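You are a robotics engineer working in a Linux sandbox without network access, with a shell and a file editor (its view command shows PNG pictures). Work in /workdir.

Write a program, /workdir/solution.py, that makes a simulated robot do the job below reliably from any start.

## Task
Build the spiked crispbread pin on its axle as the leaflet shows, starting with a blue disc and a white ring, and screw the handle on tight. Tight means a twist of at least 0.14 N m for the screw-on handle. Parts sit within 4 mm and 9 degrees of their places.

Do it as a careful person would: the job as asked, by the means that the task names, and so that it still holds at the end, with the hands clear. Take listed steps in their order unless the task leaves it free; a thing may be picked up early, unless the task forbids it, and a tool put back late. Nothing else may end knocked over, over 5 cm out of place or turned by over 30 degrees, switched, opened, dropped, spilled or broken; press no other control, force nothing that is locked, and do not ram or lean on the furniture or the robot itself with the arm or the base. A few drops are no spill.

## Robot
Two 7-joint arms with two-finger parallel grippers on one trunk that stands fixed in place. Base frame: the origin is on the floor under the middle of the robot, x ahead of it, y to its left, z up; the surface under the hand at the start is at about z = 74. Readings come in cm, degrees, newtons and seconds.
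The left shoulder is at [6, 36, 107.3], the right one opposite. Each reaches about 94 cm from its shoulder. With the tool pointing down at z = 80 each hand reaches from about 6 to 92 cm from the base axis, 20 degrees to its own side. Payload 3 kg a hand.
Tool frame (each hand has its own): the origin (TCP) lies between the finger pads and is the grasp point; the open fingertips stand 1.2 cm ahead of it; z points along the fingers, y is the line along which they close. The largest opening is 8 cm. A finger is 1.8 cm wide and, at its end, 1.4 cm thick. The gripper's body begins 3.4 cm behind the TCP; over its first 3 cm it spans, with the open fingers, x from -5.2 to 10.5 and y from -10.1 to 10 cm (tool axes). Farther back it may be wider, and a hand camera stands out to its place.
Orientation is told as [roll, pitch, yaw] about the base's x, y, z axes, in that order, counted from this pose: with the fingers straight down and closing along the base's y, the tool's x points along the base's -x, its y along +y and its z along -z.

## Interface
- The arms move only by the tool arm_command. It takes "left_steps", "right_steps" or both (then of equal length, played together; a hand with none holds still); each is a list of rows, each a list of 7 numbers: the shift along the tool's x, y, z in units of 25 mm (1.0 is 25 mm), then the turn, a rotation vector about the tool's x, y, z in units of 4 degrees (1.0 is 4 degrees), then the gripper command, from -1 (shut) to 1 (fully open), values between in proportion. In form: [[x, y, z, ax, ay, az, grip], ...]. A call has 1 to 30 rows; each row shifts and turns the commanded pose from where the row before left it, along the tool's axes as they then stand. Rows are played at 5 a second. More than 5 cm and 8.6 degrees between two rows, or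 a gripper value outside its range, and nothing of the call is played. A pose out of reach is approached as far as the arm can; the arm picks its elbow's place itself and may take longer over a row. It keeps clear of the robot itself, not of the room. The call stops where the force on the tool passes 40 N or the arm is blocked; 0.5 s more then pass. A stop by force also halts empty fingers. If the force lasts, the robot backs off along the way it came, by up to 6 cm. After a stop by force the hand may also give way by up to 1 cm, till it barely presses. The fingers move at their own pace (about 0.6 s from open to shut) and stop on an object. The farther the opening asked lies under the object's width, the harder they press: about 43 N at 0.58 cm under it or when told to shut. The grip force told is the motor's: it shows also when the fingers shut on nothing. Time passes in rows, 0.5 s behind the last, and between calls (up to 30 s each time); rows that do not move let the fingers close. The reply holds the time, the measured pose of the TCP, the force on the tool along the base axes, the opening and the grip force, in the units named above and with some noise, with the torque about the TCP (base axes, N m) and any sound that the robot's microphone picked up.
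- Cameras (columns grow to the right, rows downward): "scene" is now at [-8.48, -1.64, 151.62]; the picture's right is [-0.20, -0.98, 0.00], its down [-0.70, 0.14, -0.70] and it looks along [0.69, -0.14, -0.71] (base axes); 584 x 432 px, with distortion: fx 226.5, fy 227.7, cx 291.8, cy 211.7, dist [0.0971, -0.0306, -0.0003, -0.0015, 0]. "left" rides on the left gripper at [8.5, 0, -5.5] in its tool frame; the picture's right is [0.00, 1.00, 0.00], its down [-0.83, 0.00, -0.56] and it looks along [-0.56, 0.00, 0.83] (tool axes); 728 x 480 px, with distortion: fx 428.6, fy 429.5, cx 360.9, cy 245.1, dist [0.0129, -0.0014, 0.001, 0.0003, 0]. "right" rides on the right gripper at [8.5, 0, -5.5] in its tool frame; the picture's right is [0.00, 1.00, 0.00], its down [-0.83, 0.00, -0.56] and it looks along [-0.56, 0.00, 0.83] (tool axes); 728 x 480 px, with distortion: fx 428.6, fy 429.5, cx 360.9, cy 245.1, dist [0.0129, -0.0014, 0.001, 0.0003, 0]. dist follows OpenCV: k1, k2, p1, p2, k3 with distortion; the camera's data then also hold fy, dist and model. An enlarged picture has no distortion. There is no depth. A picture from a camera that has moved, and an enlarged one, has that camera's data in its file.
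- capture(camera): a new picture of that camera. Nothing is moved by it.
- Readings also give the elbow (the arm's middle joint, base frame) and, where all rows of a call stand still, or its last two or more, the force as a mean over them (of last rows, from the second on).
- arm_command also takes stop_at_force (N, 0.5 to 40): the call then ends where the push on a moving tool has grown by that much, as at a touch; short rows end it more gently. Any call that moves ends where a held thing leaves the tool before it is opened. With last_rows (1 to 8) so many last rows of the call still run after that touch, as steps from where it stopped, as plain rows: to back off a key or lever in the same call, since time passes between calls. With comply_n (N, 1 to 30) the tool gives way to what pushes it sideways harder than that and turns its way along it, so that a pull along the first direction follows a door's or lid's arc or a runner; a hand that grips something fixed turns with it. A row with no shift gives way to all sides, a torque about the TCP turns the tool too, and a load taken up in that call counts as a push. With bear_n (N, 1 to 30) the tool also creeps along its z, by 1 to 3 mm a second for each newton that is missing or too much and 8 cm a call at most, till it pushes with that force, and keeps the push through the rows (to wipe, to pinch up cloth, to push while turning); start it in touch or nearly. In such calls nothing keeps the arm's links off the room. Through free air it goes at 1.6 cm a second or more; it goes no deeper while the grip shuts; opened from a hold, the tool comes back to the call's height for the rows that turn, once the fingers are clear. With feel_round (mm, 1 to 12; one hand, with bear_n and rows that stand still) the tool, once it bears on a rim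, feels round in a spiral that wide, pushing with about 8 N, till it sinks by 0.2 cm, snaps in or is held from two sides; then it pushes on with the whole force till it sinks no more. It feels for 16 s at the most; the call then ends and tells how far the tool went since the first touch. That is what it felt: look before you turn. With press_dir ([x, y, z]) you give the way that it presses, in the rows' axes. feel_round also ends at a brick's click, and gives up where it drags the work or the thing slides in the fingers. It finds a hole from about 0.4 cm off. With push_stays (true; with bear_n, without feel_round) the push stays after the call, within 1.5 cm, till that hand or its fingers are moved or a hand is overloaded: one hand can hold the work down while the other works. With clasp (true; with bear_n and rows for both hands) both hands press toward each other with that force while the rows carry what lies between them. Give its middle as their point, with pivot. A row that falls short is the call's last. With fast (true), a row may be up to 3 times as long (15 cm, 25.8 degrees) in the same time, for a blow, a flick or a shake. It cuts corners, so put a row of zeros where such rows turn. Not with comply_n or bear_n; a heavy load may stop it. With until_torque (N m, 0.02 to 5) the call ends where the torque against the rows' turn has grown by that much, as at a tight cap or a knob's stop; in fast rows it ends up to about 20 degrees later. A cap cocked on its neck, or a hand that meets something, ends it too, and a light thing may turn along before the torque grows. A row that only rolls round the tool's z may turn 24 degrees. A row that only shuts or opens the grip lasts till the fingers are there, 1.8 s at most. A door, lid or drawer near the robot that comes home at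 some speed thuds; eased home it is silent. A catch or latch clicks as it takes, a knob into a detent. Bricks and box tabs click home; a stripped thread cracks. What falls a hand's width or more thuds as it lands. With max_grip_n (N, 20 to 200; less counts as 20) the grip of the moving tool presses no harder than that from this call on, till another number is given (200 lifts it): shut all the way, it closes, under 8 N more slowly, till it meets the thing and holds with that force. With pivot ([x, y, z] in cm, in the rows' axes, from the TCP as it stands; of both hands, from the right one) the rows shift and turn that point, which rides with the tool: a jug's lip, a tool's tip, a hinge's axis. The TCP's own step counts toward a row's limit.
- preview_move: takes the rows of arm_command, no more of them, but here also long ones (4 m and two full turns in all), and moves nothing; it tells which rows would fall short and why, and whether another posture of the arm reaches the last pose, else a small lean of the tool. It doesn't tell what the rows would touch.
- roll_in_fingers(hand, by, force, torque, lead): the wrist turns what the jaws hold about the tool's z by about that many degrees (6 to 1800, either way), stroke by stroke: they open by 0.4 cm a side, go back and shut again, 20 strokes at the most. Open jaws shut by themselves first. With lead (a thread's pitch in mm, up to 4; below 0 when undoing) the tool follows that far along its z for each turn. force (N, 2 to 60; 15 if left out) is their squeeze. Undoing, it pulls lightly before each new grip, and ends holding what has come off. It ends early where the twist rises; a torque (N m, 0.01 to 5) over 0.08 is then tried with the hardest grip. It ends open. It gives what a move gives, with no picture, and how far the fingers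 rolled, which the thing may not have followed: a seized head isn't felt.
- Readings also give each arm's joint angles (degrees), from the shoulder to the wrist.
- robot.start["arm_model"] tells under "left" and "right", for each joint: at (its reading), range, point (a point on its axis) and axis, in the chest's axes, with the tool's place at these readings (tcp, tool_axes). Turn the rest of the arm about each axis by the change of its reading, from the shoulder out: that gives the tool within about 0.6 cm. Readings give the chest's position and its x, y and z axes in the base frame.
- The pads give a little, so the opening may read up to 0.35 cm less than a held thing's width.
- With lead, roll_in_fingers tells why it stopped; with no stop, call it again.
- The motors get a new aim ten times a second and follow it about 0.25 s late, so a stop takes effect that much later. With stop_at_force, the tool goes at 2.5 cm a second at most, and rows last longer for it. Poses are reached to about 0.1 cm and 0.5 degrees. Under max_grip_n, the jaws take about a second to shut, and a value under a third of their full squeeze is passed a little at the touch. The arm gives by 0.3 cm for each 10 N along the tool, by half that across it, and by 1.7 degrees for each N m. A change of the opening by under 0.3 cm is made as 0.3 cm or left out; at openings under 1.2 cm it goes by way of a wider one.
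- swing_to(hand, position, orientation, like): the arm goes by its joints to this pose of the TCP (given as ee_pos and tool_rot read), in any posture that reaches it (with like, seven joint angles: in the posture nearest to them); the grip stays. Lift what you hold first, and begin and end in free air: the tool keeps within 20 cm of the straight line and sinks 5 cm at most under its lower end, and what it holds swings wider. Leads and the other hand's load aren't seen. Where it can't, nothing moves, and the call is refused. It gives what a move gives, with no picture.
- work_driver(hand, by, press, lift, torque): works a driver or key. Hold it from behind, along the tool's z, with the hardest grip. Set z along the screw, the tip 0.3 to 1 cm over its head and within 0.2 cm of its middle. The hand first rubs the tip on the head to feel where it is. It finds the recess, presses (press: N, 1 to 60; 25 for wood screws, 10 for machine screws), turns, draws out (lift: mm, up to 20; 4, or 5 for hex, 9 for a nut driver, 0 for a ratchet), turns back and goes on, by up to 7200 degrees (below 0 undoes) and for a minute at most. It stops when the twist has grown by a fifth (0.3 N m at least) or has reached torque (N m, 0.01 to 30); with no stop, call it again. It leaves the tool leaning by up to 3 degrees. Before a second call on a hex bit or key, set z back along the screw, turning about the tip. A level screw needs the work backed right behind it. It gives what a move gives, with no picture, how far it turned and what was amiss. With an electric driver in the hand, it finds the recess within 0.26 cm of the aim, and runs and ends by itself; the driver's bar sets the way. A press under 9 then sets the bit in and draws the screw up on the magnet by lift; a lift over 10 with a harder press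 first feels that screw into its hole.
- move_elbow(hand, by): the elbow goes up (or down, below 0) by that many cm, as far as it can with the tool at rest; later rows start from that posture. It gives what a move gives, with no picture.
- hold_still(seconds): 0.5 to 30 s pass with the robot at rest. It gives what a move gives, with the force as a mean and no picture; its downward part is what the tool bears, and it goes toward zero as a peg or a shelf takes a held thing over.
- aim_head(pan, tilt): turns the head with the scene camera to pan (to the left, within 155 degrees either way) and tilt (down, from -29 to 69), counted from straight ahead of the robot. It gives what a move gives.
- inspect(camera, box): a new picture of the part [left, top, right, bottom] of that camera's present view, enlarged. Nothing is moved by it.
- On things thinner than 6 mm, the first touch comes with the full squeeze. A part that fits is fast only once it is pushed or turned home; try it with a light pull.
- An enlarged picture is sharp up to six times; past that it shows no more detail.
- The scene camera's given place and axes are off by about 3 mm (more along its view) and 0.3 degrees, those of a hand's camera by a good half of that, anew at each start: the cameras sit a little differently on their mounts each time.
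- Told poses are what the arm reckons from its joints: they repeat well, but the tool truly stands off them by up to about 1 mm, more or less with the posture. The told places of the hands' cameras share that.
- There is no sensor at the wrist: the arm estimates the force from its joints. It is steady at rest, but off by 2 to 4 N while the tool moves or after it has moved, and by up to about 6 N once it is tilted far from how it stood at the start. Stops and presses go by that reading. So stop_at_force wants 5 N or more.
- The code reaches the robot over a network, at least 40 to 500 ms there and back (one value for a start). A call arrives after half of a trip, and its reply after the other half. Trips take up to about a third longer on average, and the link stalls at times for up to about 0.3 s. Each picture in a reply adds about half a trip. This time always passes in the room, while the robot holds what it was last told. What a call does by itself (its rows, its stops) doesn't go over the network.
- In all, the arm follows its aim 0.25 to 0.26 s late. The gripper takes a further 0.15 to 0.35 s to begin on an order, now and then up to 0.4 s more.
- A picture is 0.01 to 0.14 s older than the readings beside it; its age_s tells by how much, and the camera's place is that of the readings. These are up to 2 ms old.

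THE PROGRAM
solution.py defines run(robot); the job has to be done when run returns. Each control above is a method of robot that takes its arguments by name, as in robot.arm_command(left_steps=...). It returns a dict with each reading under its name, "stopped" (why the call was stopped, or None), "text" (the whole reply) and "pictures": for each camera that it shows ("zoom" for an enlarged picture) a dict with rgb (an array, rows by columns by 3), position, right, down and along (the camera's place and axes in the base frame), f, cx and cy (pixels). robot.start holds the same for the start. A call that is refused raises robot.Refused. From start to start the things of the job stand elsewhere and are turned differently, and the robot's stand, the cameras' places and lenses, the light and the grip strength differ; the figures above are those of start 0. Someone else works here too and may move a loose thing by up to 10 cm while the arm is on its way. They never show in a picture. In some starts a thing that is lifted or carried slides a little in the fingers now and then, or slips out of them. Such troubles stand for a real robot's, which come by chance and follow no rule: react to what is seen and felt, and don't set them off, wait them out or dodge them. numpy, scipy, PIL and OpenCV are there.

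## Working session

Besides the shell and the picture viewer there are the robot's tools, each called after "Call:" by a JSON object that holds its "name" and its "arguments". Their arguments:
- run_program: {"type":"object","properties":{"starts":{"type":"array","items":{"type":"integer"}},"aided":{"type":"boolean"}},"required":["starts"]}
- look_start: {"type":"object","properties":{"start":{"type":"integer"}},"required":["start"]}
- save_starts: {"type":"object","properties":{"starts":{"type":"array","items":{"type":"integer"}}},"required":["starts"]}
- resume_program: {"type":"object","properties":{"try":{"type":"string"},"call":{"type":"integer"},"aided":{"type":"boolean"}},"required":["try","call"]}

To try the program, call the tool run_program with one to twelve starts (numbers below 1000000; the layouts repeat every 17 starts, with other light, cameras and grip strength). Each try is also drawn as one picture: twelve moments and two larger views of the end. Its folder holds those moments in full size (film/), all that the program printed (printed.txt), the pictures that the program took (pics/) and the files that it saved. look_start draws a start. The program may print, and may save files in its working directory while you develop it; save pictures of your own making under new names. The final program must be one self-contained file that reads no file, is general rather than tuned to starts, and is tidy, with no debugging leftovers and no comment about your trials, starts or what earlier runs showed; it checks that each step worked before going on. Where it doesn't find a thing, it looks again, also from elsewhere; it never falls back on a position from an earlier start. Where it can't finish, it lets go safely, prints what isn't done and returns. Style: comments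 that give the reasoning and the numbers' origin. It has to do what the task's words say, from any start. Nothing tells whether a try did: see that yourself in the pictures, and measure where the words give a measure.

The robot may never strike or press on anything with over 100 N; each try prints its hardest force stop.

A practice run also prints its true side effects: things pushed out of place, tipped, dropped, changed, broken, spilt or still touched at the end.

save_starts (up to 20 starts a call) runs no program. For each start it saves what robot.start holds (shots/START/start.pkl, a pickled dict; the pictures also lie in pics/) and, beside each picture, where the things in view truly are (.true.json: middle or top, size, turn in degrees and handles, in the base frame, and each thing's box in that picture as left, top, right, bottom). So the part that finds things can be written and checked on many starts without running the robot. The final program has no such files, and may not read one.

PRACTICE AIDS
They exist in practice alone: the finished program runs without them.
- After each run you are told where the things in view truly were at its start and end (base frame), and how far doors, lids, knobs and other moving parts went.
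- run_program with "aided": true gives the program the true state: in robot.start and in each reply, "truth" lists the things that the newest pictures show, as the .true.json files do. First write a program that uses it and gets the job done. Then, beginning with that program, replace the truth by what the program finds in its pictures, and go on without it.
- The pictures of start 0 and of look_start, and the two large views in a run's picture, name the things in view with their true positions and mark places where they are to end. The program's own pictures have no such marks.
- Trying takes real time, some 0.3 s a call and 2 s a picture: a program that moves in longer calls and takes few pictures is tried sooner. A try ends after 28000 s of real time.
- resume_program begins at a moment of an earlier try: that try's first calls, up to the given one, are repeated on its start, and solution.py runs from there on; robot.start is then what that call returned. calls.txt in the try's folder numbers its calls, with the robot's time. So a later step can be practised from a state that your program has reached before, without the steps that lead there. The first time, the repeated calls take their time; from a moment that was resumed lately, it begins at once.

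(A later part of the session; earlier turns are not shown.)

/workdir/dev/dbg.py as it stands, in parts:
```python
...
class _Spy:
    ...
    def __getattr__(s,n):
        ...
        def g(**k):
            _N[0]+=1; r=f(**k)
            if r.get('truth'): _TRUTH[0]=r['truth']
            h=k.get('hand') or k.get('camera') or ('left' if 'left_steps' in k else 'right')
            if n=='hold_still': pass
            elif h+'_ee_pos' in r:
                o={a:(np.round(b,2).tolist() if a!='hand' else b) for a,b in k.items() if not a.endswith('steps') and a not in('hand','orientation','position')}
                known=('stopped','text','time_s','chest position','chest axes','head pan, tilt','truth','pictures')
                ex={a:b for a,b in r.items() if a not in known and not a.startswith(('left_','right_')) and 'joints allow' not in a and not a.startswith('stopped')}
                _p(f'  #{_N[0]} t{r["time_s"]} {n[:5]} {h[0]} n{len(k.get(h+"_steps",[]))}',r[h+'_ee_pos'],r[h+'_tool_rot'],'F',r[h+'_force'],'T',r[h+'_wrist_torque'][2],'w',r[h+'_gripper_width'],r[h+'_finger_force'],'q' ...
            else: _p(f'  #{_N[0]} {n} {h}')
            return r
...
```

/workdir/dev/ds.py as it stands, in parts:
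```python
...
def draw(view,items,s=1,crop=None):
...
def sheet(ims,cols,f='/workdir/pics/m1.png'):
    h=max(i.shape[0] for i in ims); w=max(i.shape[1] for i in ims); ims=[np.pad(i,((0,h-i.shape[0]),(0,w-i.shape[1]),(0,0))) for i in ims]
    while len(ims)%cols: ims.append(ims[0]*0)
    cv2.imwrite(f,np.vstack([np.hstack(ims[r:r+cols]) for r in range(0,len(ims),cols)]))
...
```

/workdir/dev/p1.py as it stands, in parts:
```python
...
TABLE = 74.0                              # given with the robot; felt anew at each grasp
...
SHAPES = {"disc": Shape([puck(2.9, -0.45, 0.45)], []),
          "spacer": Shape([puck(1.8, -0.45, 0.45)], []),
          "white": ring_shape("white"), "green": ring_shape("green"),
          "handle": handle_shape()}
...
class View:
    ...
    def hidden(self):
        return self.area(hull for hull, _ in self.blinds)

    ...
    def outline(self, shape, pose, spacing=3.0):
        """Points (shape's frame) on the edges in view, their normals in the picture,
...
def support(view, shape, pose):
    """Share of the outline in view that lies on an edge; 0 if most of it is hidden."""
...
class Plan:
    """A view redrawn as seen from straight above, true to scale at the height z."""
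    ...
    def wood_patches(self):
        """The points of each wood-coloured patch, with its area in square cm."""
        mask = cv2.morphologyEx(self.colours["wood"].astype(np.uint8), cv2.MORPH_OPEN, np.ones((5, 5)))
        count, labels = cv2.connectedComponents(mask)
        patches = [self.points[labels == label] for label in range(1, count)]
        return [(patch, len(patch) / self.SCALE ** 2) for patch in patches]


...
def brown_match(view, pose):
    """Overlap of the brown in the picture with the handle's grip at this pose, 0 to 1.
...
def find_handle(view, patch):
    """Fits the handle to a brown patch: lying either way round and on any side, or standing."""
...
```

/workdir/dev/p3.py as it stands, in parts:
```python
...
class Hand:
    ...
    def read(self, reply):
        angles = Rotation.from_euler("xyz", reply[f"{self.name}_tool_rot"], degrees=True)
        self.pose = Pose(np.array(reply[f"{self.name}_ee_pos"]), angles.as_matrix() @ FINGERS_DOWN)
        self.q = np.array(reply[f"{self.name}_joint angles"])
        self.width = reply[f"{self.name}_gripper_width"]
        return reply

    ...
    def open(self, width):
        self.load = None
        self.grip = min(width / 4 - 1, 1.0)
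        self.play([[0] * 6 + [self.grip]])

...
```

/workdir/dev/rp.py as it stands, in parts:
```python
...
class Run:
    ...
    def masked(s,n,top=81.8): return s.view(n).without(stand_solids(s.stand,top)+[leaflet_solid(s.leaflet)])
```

```bash
cd /workdir && cat dev/summ.py dev/rp.py dev/picof.py dev/ds.py dev/ed.py; ls runs | tail -15; for s in 29 24 25; do echo == $s; grep -n "!!\|force\b.*N\|stopped\|40 N" runs/014_start$s/dbg.txt | grep -v "stop_at_force" | cut -c1-260 | head -30; done
```

```text
import sys,re,numpy as np
for d in sys.argv[1:]:
    L=open(d+'/dbg.txt').read().split('\n'); print('==',d)
    Q={}; dz=[]; err=[]; Fm=(0,'')
    for i,l in enumerate(L):
        m=re.match(r'\s+fit\[(\w+)\].* moved \[(.*)\] q ([\d.]+)',l)
        if m:
            Q.setdefault(m[1],[]).append(float(m[3]))
            if m[1]=='sees_on_stack': dz.append(float(m[2].split()[2]))
        m=re.match(r'< check_load \[(.*?)\] \[(.*?)\](?: TRUE \[(.*?)\])?',l)
        if m and m[3]: err.append(np.array(m[1].split(),float)-np.array(m[3].split(),float))
        m=re.search(r' F \[(.*?)\]',l)
        if m:
            f=np.linalg.norm(np.array(m[1].split(','),float))
            if f>Fm[0]: Fm=(round(f,1),l[:22])
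        if '!!' in l or 'heard' in l and 'thud' not in l: print('  ',i,l[:150])
    print('  minq',{k:(min(v),len(v)) for k,v in Q.items()},'dz',dz and (min(dz),max(dz)),'held err',np.abs(err).max(0).round(2) if err else '','Fmax',Fm)
    print('  drags',sum(l.startswith('> drag') for l in L),'puts',sum(l.startswith('> put_down') for l in L),'strokes',sum('bear_n\': 5' in l for l in L),'torques',[l.split()[-1] for l in L if l.startswith('< torque')],'min room',min(float(x) for l in L for x in re.findall(r'room ([\d.]+)',l)))
exec(open('/workdir/dev/ds.py').read()); sys.path.insert(0,'/workdir/dev'); from picof import pics; import re
class Run:
    def __init__(s,d):
        s.d=d; s.n=int(d.split('start')[1]); s.P=pics(d); st=pickle.load(open(f'/workdir/shots/{s.n%17}/start.pkl','rb')); s.M={}; s.txt=open(d+'/dbg.txt').read()
        for h in('left','right'):
            tm=told_mount(st,h); f=[f for f in s.P.values() if h in f][0]; s.M[h]=(tm,true_mount(View(loadpic(f),tm,tm,8.0))[0])
        s.W={}; w={}
        for l in s.txt.split('\n'):
            m=re.match(r'\s+#(\d+) t\S+ \w+ (\w) .* w ([\d.]+)',l)
            if m: w[m[2]]=float(m[3])
            m=re.match(r'\s+#(\d+) capture (\w)',l)
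            if m: s.W[int(m[1])]=w.get(m[2],8.0)
        m=re.search(r'stand \[(.*?)\].*leaflet \[(.*?)\] \[(.*?)\]',s.txt); a,b,c=(np.array(x.split(),float) for x in m.groups())
        s.stand=level(*a); s.leaflet=level(*b,c[2])
    def view(s,n):
        f=s.P[n]; return View(loadpic(f),*s.M['left' if 'left' in f else 'right'],s.W[n])
    def masked(s,n,top=81.8): return s.view(n).without(stand_solids(s.stand,top)+[leaflet_solid(s.leaflet)])
import sys,glob,re
def pics(d):
    """dbg call number -> picture file"""
    caps=[int(m[1]) for m in re.finditer(r'#(\d+) capture',open(d+'/dbg.txt').read())]
    fs=[f for f in sorted(glob.glob(d+'/pics/*.png'),key=lambda f:int(f.split('/')[-1].split('_')[0])) if not f.split('/')[-1].startswith('000')]
    return dict(zip(caps,fs))
if __name__=='__main__':
    P=pics(sys.argv[1]); print(' '.join(P[int(a)] for a in sys.argv[2:]))
import pickle,json,glob,sys,time
exec(open('/workdir/dev/p1.py').read())
def told_mount(st,h):
    m=st['arm_model'][h]; R=np.array(m['tool_axes']).T; U,_,V=np.linalg.svd(R)
    return Pose(np.array(st[h+'_ee_pos']),U@V).inverse()@camera_pose(st['pictures'][h])
def loadpic(f):
    c=json.load(open(f.replace('.png','.json'))); c={k:(np.array(v) if isinstance(v,list) else v) for k,v in c.items()}
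    c['rgb']=cv2.imread(f)[...,::-1].copy(); return c
def draw(view,items,s=1,crop=None):
    im=np.clip(view.rgb,0,255).astype(np.uint8)[...,::-1]; im=cv2.resize(im,None,fx=s,fy=s,interpolation=cv2.INTER_CUBIC)
    for shape,pose,*txt in items:
        b,view.blinds=view.blinds,(view.blinds if shape.solids else [])
        pts,n,_=view.outline(shape,pose); view.blinds=b
        for u in view.project(pose(pts)): cv2.circle(im,tuple(np.round((u+.5)*s-.5).astype(int)),0 if s<2 else 1,(255,0,255),-1)
        if txt: cv2.putText(im,txt[0],tuple(np.round(view.project(pose.p)*s).astype(int)),0,.45,(0,0,255),1)
    if crop: im=im[crop[1]*s:crop[3]*s,crop[0]*s:crop[2]*s]
    return im
def sheet(ims,cols,f='/workdir/pics/m1.png'):
    h=max(i.shape[0] for i in ims); w=max(i.shape[1] for i in ims); ims=[np.pad(i,((0,h-i.shape[0]),(0,w-i.shape[1]),(0,0))) for i in ims]
    while len(ims)%cols: ims.append(ims[0]*0)
    cv2.imwrite(f,np.vstack([np.hstack(ims[r:r+cols]) for r in range(0,len(ims),cols)]))
np.set_printoptions(precision=2,suppress=True,linewidth=170)
KIND={'end disc':'disc','white spiked ring':'white','green spiked ring':'green','ring spacer':'spacer','screw-on handle':'handle','pin axle':'axle'}
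LEAF={0:(105.1,-8.4,-93),3:(102.7,7.2,-89),4:(99.1,.8,-93),5:(95.3,-13.5,-88),9:(91.8,-8.8,-95),11:(103.1,7.5,-93),12:(90.1,-19.9,-87),15:(93.8,-11.6,-92),16:(105,9.5,-90)}
def things(i):
    T={}
    for c in ['scene','left','right']:
        for t in json.load(open(f'/workdir/shots/{i}/pics/000_{c}.true.json'))['things']: T[(t['name'],tuple(t['centre']))]=t
    return list(T.values())
def part_yaw(p): return azimuth(p.pose.R[:,2] if p.kind=='handle' else p.pose.R[:,0])
class Ed:
    def __init__(s,f): s.f='/workdir/dev/'+f; s.s=open(s.f).read()
    def rep(s,a,b):
        assert s.s.count(a)==1,(s.s.count(a),a); s.s=s.s.replace(a,b); s.save()
    def between(s,a,b,new):
        i=s.s.index(a); j=s.s.index(b,i); s.s=s.s[:i]+new+s.s[j:]; s.save()
    def save(s): open(s.f,'w').write(s.s)
009_start13
010_start13
011_start13
012_start13
013_start0
013_start16
013_start4
014_start18
014_start19
014_start22
014_start23
014_start24
014_start25
014_start27
014_start29
== 29
480:  #335 t614.9 arm_c r n1 [49.12, -23.8, 75.34] [-0.1, 0.1, 14.7] F [0.5, 0.7, 1.6] T 0.0 w 7.0 0.1 q [-19, 30, 26, 141, -47, 18, 36]   {'stops so far': '1, the hardest at 40 N'}
481:  #336 t615.7 arm_c r n1 [49.02, -23.78, 75.34] [-0.1, 0.1, 15.2] F [1.0, -0.8, -0.4] T 0.13 w 7.0 0.1 q [-19, 30, 26, 141, -47, 18, 35]   {'stops so far': '1, the hardest at 40 N'}
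484:  #338 t617.8 arm_c r n1 [49.03, -23.78, 75.35] [-0.1, 0.1, 15.2] F [1.0, -0.8, -0.5] T 0.12 w 5.68 37.8 q [-19, 30, 26, 141, -47, 18, 35] {'max_grip_n': 35}  {'stops so far': '1, the hardest at 40 N'}
485:  #339 t621.0 arm_c r n13 [48.89, -23.9, 104.99] [0.0, 0.0, 15.3] F [0.3, -0.3, -2.8] T -0.07 w 5.68 38.4 q [-36, -24, 48, 139, 21, 60, -16]   {'stops so far': '1, the hardest at 40 N'}
487:  #340 t623.6 swing r n0 [56.93, -10.09, 104.91] [0.1, 0.1, 0.0] F [0.5, -1.4, -0.2] T 0.11 w 5.68 37.8 q [24, 5, 3, 115, 0, 60, 27] {'like': [26.95, 5.11, 0.0, 115.31, -0.0, 59.58, 27.01]}  {'stops so far': '1, the hardest at 40 N'}
488:  #341 t624.9 arm_c r n3 [56.93, -10.07, 99.0] [0.0, -0.2, 0.0] F [1.2, -1.0, 0.8] T 0.11 w 5.68 37.8 q [24, 9, 3, 120, -1, 51, 28]   {'stops so far': '1, the hardest at 40 N'}
493:  #343 t626.0 arm_c r n1 [56.97, -9.96, 98.15] [-0.4, 0.4, 0.0] F [0.7, 0.0, 0.7] T 0.22 w 5.68 38.8 q [24, 10, 3, 119, -1, 51, 28]   {'stops so far': '1, the hardest at 40 N'}
494:  #344 t626.8 arm_c r n1 [56.85, -10.08, 98.1] [0.1, 0.3, 0.0] F [0.6, -0.8, -1.7] T 0.12 w 5.68 38.2 q [24, 10, 3, 120, 0, 50, 27]   {'stops so far': '1, the hardest at 40 N'}
495:  #345 t627.6 arm_c r n1 [56.84, -10.09, 98.09] [0.0, -0.2, 0.0] F [0.4, -0.2, -1.0] T 0.1 w 5.68 37.4 q [24, 10, 3, 120, -1, 50, 28]   {'stops so far': '1, the hardest at 40 N'}
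497:  #347 t631.0 arm_c r n1 [57.0, -10.04, 95.04] [-0.4, 0.4, -0.5] F [1.4, -1.2, -1.0] T 0.24 w 6.97 0.0 q [24, 13, 3, 121, -1, 47, 28]   {'stops so far': '1, the hardest at 40 N'}
498:  #348 t632.6 arm_c r n5 [56.82, -10.09, 104.98] [-0.4, 0.4, -0.5] F [1.2, -1.2, 0.5] T -0.03 w 6.97 0.1 q [24, 5, 3, 115, -1, 60, 28]   {'stops so far': '1, the hardest at 40 N'}
504:  #350 t636.7 swing r n0 [58.38, -31.74, 104.96] [0.1, 44.9, 142.7] F [3.0, -1.2, -0.2] T -0.24 w 6.97 0.1 q [10, -10, -1, 142, -68, 34, -80] {'like': [9.58, -10.27, -0.71, 141.49, -67.81, 33.64, -79.66]}  {'stops so far': '1, the hardest at 40 N'}
505:  #351 t639.8 arm_c r n12 [58.42, -31.74, 82.63] [0.0, 45.0, 142.5] F [2.2, -0.9, 0.4] T -0.02 w 4.58 0.0 q [8, 21, 0, 135, -107, 32, -34]   {'stops so far': '1, the hardest at 40 N'}
510:  #355 t645.3 arm_c r n1 [58.34, -31.81, 75.62] [0.0, 44.9, 142.6] F [1.6, -1.9, 0.9] T 0.02 w 4.58 0.1 q [9, 32, 0, 130, -115, 34, -24]   {'stops so far': '1, the hardest at 40 N'}
511:  #356 t646.2 arm_c r n1 [58.44, -31.74, 75.53] [-0.3, 45.4, 142.4] F [1.9, -2.8, 1.5] T 0.03 w 4.58 0.3 q [9, 32, 0, 130, -116, 35, -23]   {'stops so far': '1, the hardest at 40 N'}
512:  #357 t647.0 arm_c r n1 [58.4, -31.83, 75.61] [0.1, 44.9, 142.6] F [2.1, -2.0, 0.0] T -0.02 w 4.58 0.0 q [9, 32, 0, 130, -115, 34, -24]   {'stops so far': '1, the hardest at 40 N'}
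513:  #358 t649.2 arm_c r n1 [58.4, -31.83, 75.61] [0.0, 44.9, 142.6] F [2.0, -1.8, -0.2] T -0.03 w 2.0 38.2 q [9, 32, 0, 130, -115, 34, -24] {'max_grip_n': 35}  {'stops so far': '1, the hardest at 40 N'}
514:  #359 t652.2 arm_c r n12 [58.47, -31.7, 105.02] [0.1, 44.8, 142.6] F [1.0, 1.1, -1.1] T -0.21 w 2.0 38.2 q [9, -10, 0, 141, -67, 34, -80]   {'stops so far': '1, the hardest at 40 N'}
517:  #360 t656.1 swing r n0 [48.03, -25.0, 112.0] [-0.2, 0.1, -0.1] F [3.9, 0.5, -1.8] T -0.06 w 2.0 38.2 q [13, -22, 1, 134, 0, 68, 14] {'like': [14.68, -21.69, 0.0, 134.08, 0.0, 67.61, 14.69]}  {'stops so far': '1, the hardest at 40 N'}
518:  #361 t660.6 swing r n0 [51.27, 14.87, 104.95] [0.2, -46.1, 149.3] F [1.8, -0.2, -2.0] T 0.25 w 2.0 37.8 q [35, 36, 2, 74, 40, 91, -119] {'like': [37.01, 36.5, -0.76, 73.36, 42.07, 92.05, -120.17]}  {'stops so far': '1, the hardest at 40 N'}
519:  #362 t663.2 arm_c r n10 [51.26, 14.84, 86.58] [-0.3, -46.4, 149.9] F [0.2, 0.4, -2.9] T 0.16 w 2.0 38.2 q [35, 49, 3, 78, 41, 77, -130]   {'stops so far': '1, the hardest at 40 N'}
542:  #364 t664.9 arm_c r n3 [51.27, 14.87, 81.5] [0.7, -48.5, 149.4] F [1.1, -2.3, -1.2] T -0.12 w 2.0 37.8 q [34, 56, 4, 74, 41, 77, -132]   {'stops so far': '1, the hardest at 40 N'}
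544:  #366 t668.8 arm_c r n1 [51.35, 14.8, 79.5] [0.2, -48.7, 149.8] F [0.5, 0.3, -0.1] T 0.16 w 5.19 0.0 q [35, 58, 3, 73, 43, 76, -134]   {'stops so far': '1, the hardest at 40 N'}
545:  #367 t670.3 arm_c r n4 [51.31, 14.78, 86.45] [0.2, -48.6, 149.7] F [-0.9, 1.0, -1.2] T 0.16 w 5.19 0.1 q [34, 50, 4, 77, 42, 79, -130]   {'stops so far': '1, the hardest at 40 N'}
548:  #369 t673.0 arm_c r n8 [51.16, 14.84, 104.97] [0.2, -48.6, 149.8] F [0.7, -1.6, -0.7] T 0.02 w 5.19 0.0 q [33, 37, 5, 73, 41, 92, -120]   {'stops so far': '1, the hardest at 40 N'}
549:  #370 t676.3 swing r n0 [41.98, -45.02, 107.98] [0.1, -0.2, 0.0] F [0.7, -0.1, -0.1] T 0.0 w 5.19 0.1 q [-14, -32, 0, 149, 0, 63, -14] {'like': [-14.02, -31.95, 0.0, 148.47, 0.0, 63.47, -14.02]}  {'stops so far': '1, the hardest at 40 N'}
550:  #371 t678.2 swing l n0 [51.04, 14.9, 105.01] [0.1, 0.3, -30.1] F [-0.4, -0.7, -0.5] T 0.05 w 7.0 0.1 q [25, -7, 0, 130, 0, 57, -5] {'like': [25.0, -7.31, -0.0, 130.28, 0.0, 57.02, -5.0]}  {'stops so far': '1, the hardest at 40 N'}
551:  #372 t680.9 arm_c l n10 [50.94, 14.99, 85.57] [-0.2, -0.4, -30.1] F [0.0, -0.2, -0.3] T 0.02 w 4.6 0.2 q [24, 13, 1, 139, 0, 28, -5]   {'stops so far': '1, the hardest at 40 N'}
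553:< pick !! Trouble('the handle is no longer where it was seen')
554:< mount_handle !! Trouble('the handle is no longer where it was seen')
== 24
79:< pick !! Trouble('the handle is no longer where it was seen')
165:< pick !! Trouble("the spacer isn't between the fingers")
166:< add !! Trouble("the spacer isn't between the fingers")
318:  #212 t430.7 arm_c l n13 [46.8, -8.55, 84.21] [-0.1, 0.3, 0.0] F [0.1, 0.5, -1.8] T -0.1 w 1.36 0.1 q [47, 29, 1, 115, 0, 36, 48]  stopped in row 4 (left hand): the held thing left the tool; the commanded pose is now the  
319:< pick !! Trouble("the left hand didn't get through: stopped in row 4 (left hand): the held thing left the tool; the commanded pose is now the measured one")
320:< add !! Trouble("the left hand didn't get through: stopped in row 4 (left hand): the held thing left the tool; the commanded pose is now the measured one")
358:  #239 t476.7 arm_c l n1 [53.07, 24.9, 75.37] [0.1, 0.2, -6.9] F [-0.2, 0.4, -0.2] T 0.13 w 6.99 0.1 q [-18, 32, 25, 135, -41, 20, 36]   {'stops so far': '1, the hardest at 40 N'}
359:  #240 t477.6 arm_c l n1 [52.98, 24.95, 75.25] [0.1, -0.3, -6.3] F [0.8, 0.7, -0.3] T -0.01 w 6.99 0.1 q [-17, 32, 24, 135, -42, 19, 37]   {'stops so far': '1, the hardest at 40 N'}
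360:  #241 t478.5 arm_c l n1 [53.01, 24.98, 75.36] [-0.4, 0.2, -6.9] F [0.9, 0.2, 0.8] T -0.13 w 6.99 0.0 q [-19, 32, 26, 135, -41, 20, 36]   {'stops so far': '1, the hardest at 40 N'}
363:  #243 t480.5 arm_c l n1 [53.01, 24.97, 75.37] [-0.4, 0.2, -6.9] F [0.7, 0.3, 1.0] T -0.13 w 5.5 31.5 q [-19, 32, 25, 135, -41, 20, 36] {'max_grip_n': 35}  {'stops so far': '1, the hardest at 40 N'}
364:  #244 t483.7 arm_c l n13 [52.9, 24.63, 104.97] [-0.5, 0.2, -6.9] F [1.4, -0.3, -0.6] T -0.08 w 5.5 31.9 q [-37, -15, 48, 132, 13, 58, -4]   {'stops so far': '1, the hardest at 40 N'}
366:  #245 t486.9 swing l n0 [66.95, -9.95, 105.03] [0.1, -0.1, 29.7] F [1.7, -0.4, -0.1] T 0.01 w 5.5 32.0 q [36, 46, 1, 53, -1, 81, 67] {'like': [37.01, 45.6, 0.0, 53.32, -0.0, 81.08, 66.76]}  {'stops so far': '1, the hardest at 40 N'}
367:  #246 t488.4 arm_c l n4 [66.95, -10.01, 98.83] [-0.5, 0.4, 29.7] F [1.5, 0.7, 0.8] T -0.29 w 5.5 31.5 q [36, 46, 1, 62, 0, 72, 67]   {'stops so far': '1, the hardest at 40 N'}
390:  #248 t490.8 arm_c l n1 [66.87, -9.99, 98.09] [-0.2, 0.8, 29.7] F [0.5, -0.6, -0.5] T -0.22 w 5.5 31.4 q [36, 46, 1, 62, 0, 72, 67]   {'stops so far': '1, the hardest at 40 N'}
392:  #250 t494.7 arm_c l n1 [66.84, -10.0, 93.54] [0.4, 1.5, 30.1] F [1.6, 0.8, -0.3] T -0.06 w 7.0 0.0 q [36, 49, 1, 64, 0, 68, 67]   {'stops so far': '1, the hardest at 40 N'}
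393:  #251 t496.4 arm_c l n5 [66.87, -9.94, 105.03] [0.2, 1.4, 30.1] F [-0.2, 0.5, -0.4] T -0.07 w 7.0 0.0 q [36, 46, 1, 52, 0, 82, 67]   {'stops so far': '1, the hardest at 40 N'}
398:  #253 t500.5 swing l n0 [51.4, -16.73, 104.97] [-0.1, -0.1, -0.1] F [1.5, 0.0, -1.0] T -0.22 w 7.0 0.1 q [48, 28, 1, 83, -1, 69, 50] {'like': [49.22, 27.63, 0.0, 82.93, -0.0, 69.44, 49.23]}  {'stops so far': '1, the hardest at 40 N'}
399:  #254 t503.5 arm_c l n12 [51.38, -16.7, 82.34] [0.0, 0.1, 0.0] F [1.4, 0.2, 1.1] T -0.01 w 4.79 0.0 q [48, 44, 2, 91, -1, 45, 50]   {'stops so far': '1, the hardest at 40 N'}
401:  #256 t505.2 arm_c l n3 [51.49, -16.63, 77.32] [0.0, 0.1, 0.0] F [1.1, -0.6, -0.1] T 0.23 w 4.79 0.0 q [48, 49, 1, 90, -1, 41, 50]   {'stops so far': '1, the hardest at 40 N'}
403:  #258 t508.9 arm_c l n1 [51.39, -16.67, 75.38] [0.0, 0.1, 0.0] F [0.2, 0.0, -0.6] T -0.05 w 4.79 0.1 q [48, 52, 1, 89, -2, 40, 50]   {'stops so far': '1, the hardest at 40 N'}
406:  #260 t510.6 arm_c l n1 [51.39, -16.66, 75.37] [0.0, 0.1, 0.0] F [0.0, 0.1, -0.5] T -0.05 w 3.49 33.1 q [48, 52, 1, 89, -2, 40, 50] {'max_grip_n': 35}  {'stops so far': '1, the hardest at 40 N'}
407:  #261 t513.9 arm_c l n13 [51.28, -16.74, 104.92] [0.0, 0.2, 0.0] F [0.9, -0.5, -0.4] T -0.11 w 3.49 32.8 q [47, 28, 2, 83, -1, 69, 50]   {'stops so far': '1, the hardest at 40 N'}
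409:  #262 t515.6 swing l n0 [66.97, -9.91, 105.0] [0.0, 0.1, 0.0] F [0.6, -0.7, 0.2] T -0.22 w 3.49 32.9 q [37, 46, 0, 53, 0, 81, 37] {'like': [37.01, 45.6, 0.0, 53.32, -0.0, 81.08, 36.87]}  {'stops so far': '1, the hardest at 40 N'}
410:  #263 t517.0 arm_c l n4 [66.95, -9.98, 98.93] [0.0, 0.1, 0.0] F [0.5, -0.3, 0.6] T 0.05 w 3.49 32.9 q [37, 46, 0, 62, 0, 73, 37]   {'stops so far': '1, the hardest at 40 N'}
415:  #265 t518.2 arm_c l n1 [66.95, -10.01, 98.11] [-0.1, -0.4, -0.5] F [1.5, 0.9, 1.1] T 0.02 w 3.49 33.2 q [37, 46, 0, 63, 0, 71, 37]   {'stops so far': '1, the hardest at 40 N'}
417:  #267 t522.0 arm_c l n1 [66.94, -10.0, 93.56] [0.5, 0.1, 0.0] F [0.6, 0.6, -0.7] T -0.17 w 4.79 0.0 q [37, 49, 0, 65, 0, 67, 37]   {'stops so far': '1, the hardest at 40 N'}
418:  #268 t523.6 arm_c l n5 [66.93, -9.9, 105.07] [0.5, 0.1, 0.0] F [2.4, -0.3, -0.1] T 0.06 w 4.79 0.2 q [37, 46, 0, 53, -1, 82, 37]   {'stops so far': '1, the hardest at 40 N'}
423:  #270 t529.1 swing l n0 [41.97, 45.04, 107.99] [-0.3, -0.1, -0.1] F [2.8, -0.9, 0.4] T -0.14 w 4.79 0.1 q [-13, -32, -1, 148, 0, 63, -14] {'like': [-14.03, -31.96, 0.0, 148.49, 0.0, 63.47, -14.02]}  {'stops so far': '1, the hardest at 40 N'}
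424:  #271 t532.1 swing r n0 [78.55, -36.27, 104.96] [0.0, 0.1, 1.5] F [2.0, -0.6, -1.3] T 0.16 w 7.0 0.1 q [-1, 34, 1, 72, -1, 74, -1] {'like': [-0.25, 34.19, 0.01, 72.45, -0.0, 73.36, -1.63]}  {'stops so far': '1, the hardest at 40 N'}
425:  #272 t535.3 arm_c r n12 [84.5, -36.4, 82.34] [0.0, 0.1, 1.5] F [0.6, 0.4, -1.1] T 0.22 w 7.0 0.1 q [-1, 64, 1, 55, -1, 62, -2]   {'stops so far': '1, the hardest at 40 N'}
== 25
38:< pick !! Trouble('the handle is no longer where it was seen')
53:< pick !! Trouble('the handle is no longer where it was seen')
68:< pick !! Trouble('the handle is no longer where it was seen')
97:  #77 t176.7 swing r n0 [56.99, -24.66, 105.18] [0.0, 0.4, -0.2] F [-0.9, 0.8, -0.4] T 0.02 w 0.25 0.0 q [9, -3, 3, 125, 0, 58, 12] {'like': [32.74, 21.62, 0.0, 92.15, -0.0, 66.23, 32.94]} stopped (right hand): the held thing left the tool; the commanded po
110:< add !! Trouble('the disc slipped out of the fingers')
132:< pick !! Trouble('the handle is no longer where it was seen')
147:< pick !! Trouble('the handle is no longer where it was seen')
162:< pick !! Trouble('the handle is no longer where it was seen')
204:< pick !! Trouble('the handle is no longer where it was seen')
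219:< pick !! Trouble('the handle is no longer where it was seen')
234:< pick !! Trouble('the handle is no longer where it was seen')
276:< pick !! Trouble('the handle is no longer where it was seen')
291:< pick !! Trouble('the handle is no longer where it was seen')
306:< pick !! Trouble('the handle is no longer where it was seen')
455:  #334 t662.8 arm_c r n13 [62.65, -15.08, 104.95] [0.1, -0.1, -40.4] F [-1.5, 1.6, -0.5] T 0.04 w 4.49 0.1 q [21, 11, 0, 108, 0, 61, 61]  stopped in row 13 (right hand): the held thing left the tool; the commanded pose is now th {'heard': 'thud'}
456:< pick !! Trouble("the right hand didn't get through: stopped in row 13 (right hand): the held thing left the tool; the commanded pose is now the measured one")
457:< add !! Trouble("the right hand didn't get through: stopped in row 13 (right hand): the held thing left the tool; the commanded pose is now the measured one")
595:  #419 t818.5 arm_c r n1 [40.1, -20.56, 75.35] [0.0, -0.1, -2.2] F [-3.0, -1.5, 0.8] T 0.07 w 6.97 0.0 q [-37, 34, 46, 149, -78, 24, 82]   {'stops so far': '1, the hardest at 40 N'}
598:  #421 t821.1 arm_c r n1 [40.09, -20.57, 75.34] [0.0, -0.1, -2.2] F [-3.1, -1.4, 0.9] T 0.06 w 5.5 32.1 q [-37, 34, 46, 149, -78, 24, 82] {'max_grip_n': 35}  {'stops so far': '1, the hardest at 40 N'}
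599:  #422 t824.7 arm_c r n13 [40.23, -20.39, 105.11] [0.0, 0.1, -2.1] F [-1.2, -0.3, -1.7] T 0.07 w 5.5 32.0 q [-99, 47, 129, 148, -37, 70, 57]   {'stops so far': '1, the hardest at 40 N'}
601:  #424 t829.7 swing r n0 [58.02, -40.0, 112.01] [-0.1, -0.2, -0.2] F [-2.2, -1.1, -1.0] T 0.12 w 5.48 31.9 q [-6, -6, 1, 119, 0, 68, -4] {'like': [-4.37, -6.41, 0.0, 118.68, -0.0, 67.73, -4.38]}  {'stops so far': '1, the hardest at 40 N'}
602:  #425 t832.5 swing r n0 [62.06, -0.11, 104.98] [-0.1, 0.0, 15.1] F [-1.7, -1.3, 0.4] T 0.06 w 5.48 32.1 q [32, 22, 1, 92, 0, 66, 18] {'like': [32.74, 21.62, 0.0, 92.15, -0.0, 66.23, 17.71]}  {'stops so far': '1, the hardest at 40 N'}
603:  #426 t834.8 arm_c r n4 [61.96, 0.01, 98.74] [-0.1, 0.0, 15.1] F [-2.0, -0.4, 0.4] T 0.06 w 5.48 32.2 q [32, 25, 1, 97, -1, 58, 18]   {'stops so far': '1, the hardest at 40 N'}
608:  #428 t836.3 arm_c r n1 [62.07, -0.1, 98.25] [2.6, -1.1, 14.6] F [-1.5, -1.4, 1.0] T 0.16 w 5.48 31.4 q [31, 24, 2, 99, 2, 55, 17]   {'stops so far': '1, the hardest at 40 N'}
609:  #429 t837.4 arm_c r n1 [61.96, -0.03, 98.09] [2.7, -0.6, 14.6] F [-0.1, -1.0, 1.5] T 0.19 w 5.48 31.7 q [31, 24, 2, 99, 2, 56, 17]   {'stops so far': '1, the hardest at 40 N'}
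610:  #430 t838.4 arm_c r n1 [62.04, -0.13, 98.07] [2.2, -0.4, 15.1] F [-1.5, -0.4, 1.0] T 0.08 w 5.48 32.0 q [31, 25, 2, 98, 2, 56, 16]   {'stops so far': '1, the hardest at 40 N'}
612:  #432 t842.3 arm_c r n1 [62.05, -0.1, 93.68] [2.7, -0.6, 14.6] F [-0.4, -0.4, 1.1] T 0.22 w 6.99 0.0 q [30, 28, 2, 100, 2, 50, 16]   {'stops so far': '1, the hardest at 40 N'}
613:  #433 t844.2 arm_c r n5 [61.96, -0.02, 105.04] [2.7, -0.6, 14.6] F [-2.1, -1.0, 0.2] T 0.09 w 6.99 0.0 q [30, 21, 2, 94, 2, 64, 17]   {'stops so far': '1, the hardest at 40 N'}
618:  #435 t849.0 swing r n0 [42.05, -44.97, 108.0] [-0.1, 0.1, -0.2] F [-2.3, -0.5, -1.1] T 0.14 w 6.99 0.0 q [-13, -32, -1, 148, 0, 64, -13] {'like': [-14.01, -32.01, 0.0, 148.53, -0.0, 63.48, -14.01]}  {'stops so far': '1, the hardest at 40 N'}
619:  #436 t852.5 swing l n0 [69.03, 9.82, 105.04] [-0.1, -0.1, -90.1] F [2.9, 1.6, -3.8] T 0.0 w 6.99 0.1 q [-4, 29, 34, 87, -16, 70, -58] {'like': [-5.97, 29.39, 36.06, 86.59, -17.92, 69.86, -57.22]}  {'stops so far': '1, the hardest at 40 N'}
```

```bash
cd /workdir && sed -i "s/and not a.startswith('stopped')}/and not a.startswith('stop')}/" dev/dbg.py; cat > dev/ctx.sh <<'E'
#!/bin/bash
# ctx.sh run from to
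sed -n "$2,$3p" runs/$1/dbg.txt | sed "s/{'stops so far[^}]*}//; s/{'like[^}]*}//" | cut -c1-${4:-210}
E
chmod +x dev/ctx.sh; dev/ctx.sh 014_start29 474 480; echo; dev/ctx.sh 014_start24 352 358; echo; dev/ctx.sh 014_start25 589 595; grep -n "40 N\|force" runs/014_start29/calls.txt | grep -v stop_at | head -3 | cut -c1-400
```

```text
  #329 t604.7 swing l n0 [41.95, 45.06, 108.03] [-0.1, 0.1, -0.1] F [0.6, -1.8, 0.6] T 0.01 w 7.0 0.0 q [-13, -32, -1, 148, 0, 64, -14]   
  #330 t606.9 swing r n0 [49.06, -23.81, 104.97] [-0.1, 0.2, 14.9] F [1.5, -0.6, -1.6] T 0.08 w 4.8 0.0 q [-34, -23, 47, 138, 19, 60, -14]   
  #331 t609.9 arm_c r n12 [49.09, -23.79, 82.32] [0.1, -0.3, 15.2] F [2.9, -0.1, 1.6] T 0.24 w 7.0 0.0 q [-32, 19, 42, 146, -32, 23, 24]   
  #332 capture right
  #333 t611.7 arm_c r n3 [48.98, -23.83, 77.25] [0.2, 0.0, 15.1] F [0.1, -2.2, 0.4] T 0.2 w 7.0 0.1 q [-22, 27, 30, 142, -44, 19, 32]   
  #334 t614.0 arm_c r n9 [49.1, -23.83, 75.25] [-0.1, 0.1, 14.7] F [-0.6, 0.9, 0.8] T 0.14 w 7.0 0.1 q [-18, 30, 26, 141, -47, 17, 36] {'stop_at_force': 7} stopped in row 9 (right hand): the force on the tool p
  #335 t614.9 arm_c r n1 [49.12, -23.8, 75.34] [-0.1, 0.1, 14.7] F [0.5, 0.7, 1.6] T 0.0 w 7.0 0.1 q [-19, 30, 26, 141, -47, 18, 36]   

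> pick green@[52.92 24.75 74.55] way(left [52.92 24.75 75.3 ] [ 0.   0.  -6.8] room 3.0 shift None)
  #234 t468.6 swing l n0 [52.89, 24.8, 104.97] [0.0, -0.1, -6.8] F [0.3, -0.2, 0.1] T 0.02 w 4.77 0.1 q [-35, -14, 47, 133, 12, 58, -3]   
  #235 t471.6 arm_c l n12 [52.86, 24.72, 82.26] [0.1, 0.2, -6.9] F [1.4, 0.7, 1.0] T 0.02 w 6.99 0.1 q [-27, 22, 37, 139, -30, 27, 28]   
  #236 capture left
  #237 t473.4 arm_c l n3 [53.05, 24.94, 77.33] [0.1, 0.2, -6.9] F [1.2, -0.4, 1.3] T 0.02 w 6.99 0.0 q [-21, 29, 28, 136, -38, 22, 34]   
  #238 t475.9 arm_c l n10 [52.99, 24.95, 75.23] [0.1, -0.3, -6.4] F [1.6, 0.5, 0.0] T 0.14 w 6.99 0.1 q [-18, 32, 24, 135, -42, 19, 37] {'stop_at_force': 7} stopped in row 10 (left hand): the force on the tool 
  #239 t476.7 arm_c l n1 [53.07, 24.9, 75.37] [0.1, 0.2, -6.9] F [-0.2, 0.4, -0.2] T 0.13 w 6.99 0.1 q [-18, 32, 25, 135, -41, 20, 36]   

  #413 t804.2 swing r n0 [47.99, -25.03, 112.01] [0.1, -0.1, 0.2] F [-2.7, 0.3, -0.3] T 0.18 w 4.77 0.1 q [14, -22, 0, 134, 0, 68, 14]   
  #414 t809.0 swing r n0 [40.16, -20.36, 105.07] [0.0, 0.0, -2.1] F [-0.1, 0.3, -1.1] T 0.03 w 4.77 0.0 q [-98, 48, 128, 148, -38, 71, 59]   
  #415 t812.1 arm_c r n12 [40.17, -20.39, 82.23] [0.0, -0.2, -2.1] F [-1.0, -0.5, 1.6] T 0.17 w 6.97 0.1 q [-57, 23, 70, 156, -56, 26, 66]   
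  #416 capture right
  #417 t814.8 arm_c r n3 [40.05, -20.57, 77.3] [0.0, 0.4, -2.1] F [-0.3, -1.0, 2.7] T 0.25 w 6.97 0.1 q [-41, 30, 50, 152, -70, 24, 76]   
  #418 t817.5 arm_c r n10 [40.11, -20.57, 75.26] [-0.1, -0.1, -2.2] F [-2.7, -0.9, 1.4] T 0.12 w 6.97 0.0 q [-37, 34, 46, 149, -78, 24, 82] {'stop_at_force': 7} stopped in row 10 (right hand): the force on the 
  #419 t818.5 arm_c r n1 [40.1, -20.56, 75.35] [0.0, -0.1, -2.2] F [-3.0, -1.5, 0.8] T 0.07 w 6.97 0.0 q [-37, 34, 46, 149, -78, 24, 82]   
```

```bash
cd /workdir && grep -o "stopped in row.*" runs/014_start29/dbg.txt | sed 's/row [0-9]*//' | sed "s/{.*//" | sort | uniq -c; grep -n "^ *33[3-5]" runs/014_start29/calls.txt | cut -c1-600; ls runs/014_start29; cat runs/014_start29/printed.txt | tail -20
```

```text
      8 stopped in  (left hand): the force on the tool changed by as much as was asked; the  
      7 stopped in  (left hand): the force on the tool changed by as much as was asked; the c 
      1 stopped in  (left hand): the torque grew by the amount asked; the commanded pose is n 
      3 stopped in  (right hand): the force on the tool changed by as much as was asked; the 
      4 stopped in  (right hand): the force on the tool changed by as much as was asked; the  
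      1 stopped in  (right hand): the force on the tool passed its limit at 40 N (the reading 
333:333 611.7 s arm_command
334:334 614.0 s arm_command
335:335 614.9 s arm_command
calls.txt
dbg.txt
film
film.png
pics
printed.txt
solution.py
Trying again: the handle is no longer where it was seen.
Done: 13 parts are on the axle and the handle took a twist of 0.34 N m.
calls 486 wall 1747s cpu 99s
```

```bash
cd /workdir && for s in 22 25 24 29 19; do echo == $s; grep -n -B5 "pick !!" runs/014_start$s/dbg.txt | grep "> pick\|capture\|fit" | head -4 | cut -c1-170; done; grep -n -m2 "> pick handle" runs/014_start19/dbg.txt
```

```text
== 22
22-> pick handle@[72.53 -1.11 75.39] way(left [72.53 -1.11 75.54] [   0.   -15.  -136.1] room 3.0 shift None)
26-  #18 capture left
45-> pick handle@[72.56 -1.21 75.51] way(left [72.56 -1.21 75.54] [  -0.   -15.  -134.6] room 3.0 shift None)
49-  #38 capture left
== 25
33-> pick handle@[79.84 13.98 75.58] way(left [78.78 15.04 75.66] [ -0. -15. -45.] room 3.0 shift None)
37-  #28 capture left
48-  #37 capture left
49-> pick handle@[79.73 13.95 75.49] way(left [78.68 15.02 75.54] [  0.  -15.  -45.6] room 3.0 shift None)
== 24
74-> pick handle@[78.86  2.11 75.3 ] way(left [78.86  2.11 75.54] [ 0.  15.  88.8] room 3.0 shift None)
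78-  #66 capture left
163-  #114 capture right
164-    fit[pick] [ 52.6  -11.06  74.45] [0. 0. 0.] moved [0.02 0.02 0.  ] q 0.13
== 29
552-  #373 capture left
== 19
36-  #27 capture right
38-  #29 capture right
39-    fit[pick] [ 72.73 -10.88  75.34] [-162.2   87.9   11.5] moved [-0.42 -0.02  0.01] q 0.00
48-  #35 capture right
32:> pick handle@[ 72.34 -10.7   75.44] way(right [ 70.85 -10.6   75.54] [-0.  15.  -4.2] room 2.6 shift None)
45:> pick handle@[ 72.34 -10.78  75.41] way(right [ 70.84 -10.66  75.54] [ 0.  15.  -4.5] room 2.6 shift None)
```

```bash
cd /workdir && cat > /tmp/a1.py <<'E'
exec(open('/workdir/dev/rp.py').read())
ims=[]
for s,c in ((22,18),(25,28),(24,66),(29,373),(19,27),(19,29)):
    r=Run(f'/workdir/runs/014_start{s}'); v=r.masked(c)
    pl=Plan(v,TABLE+.7); items=[]
    for patch,area in pl.wood_patches():
        if area>3:
            p,q=find_handle(v,patch); print(s,c,'area',round(area,1),p.p,round(q,2),'sup',round(support(v,SHAPES['handle'],p),2),'share',round(v.outline(SHAPES['handle'],p)[2],2),'brown',round(brown_match(v,p),2))
            items.append((SHAPES['handle'],p))
    im=draw(v,items); im[v.hidden()>0]=im[v.hidden()>0]*0.6+np.array([0,60,0]); ims.append(im)
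sheet(ims,2)
E
python3 /tmp/a1.py
```

```text
22 18 area 3.5 [ 40.26 -25.85  75.5 ] 0.0 sup 0.0 share 0.05 brown 0.66
22 18 area 23.4 [72.34 -1.59 77.49] 0.35 sup 0.35 share 0.94 brown 0.75
22 18 area 5.4 [ 69.31 -22.24  75.36] 0.0 sup 0.64 share 0.52 brown 0.23
22 18 area 9.7 [ 69.92 -48.99  75.31] 0.0 sup 0.62 share 0.43 brown 0.27
25 28 area 16.4 [81.47 12.2  75.43] 0.59 sup 0.59 share 0.71 brown 0.78
24 66 area 16.8 [79.49 -2.6  75.41] 0.95 sup 0.95 share 1.0 brown 0.96
29 373 area 22.9 [51.78 14.57 77.5 ] 0.55 sup 0.55 share 1.0 brown 0.78
19 27 area 18.6 [ 73.1  -10.86  75.32] 0.77 sup 0.77 share 0.79 brown 0.85
19 29 area 10.1 [ 70.4  -10.66  75.43] 0.41 sup 0.41 share 0.71 brown 0.85
```

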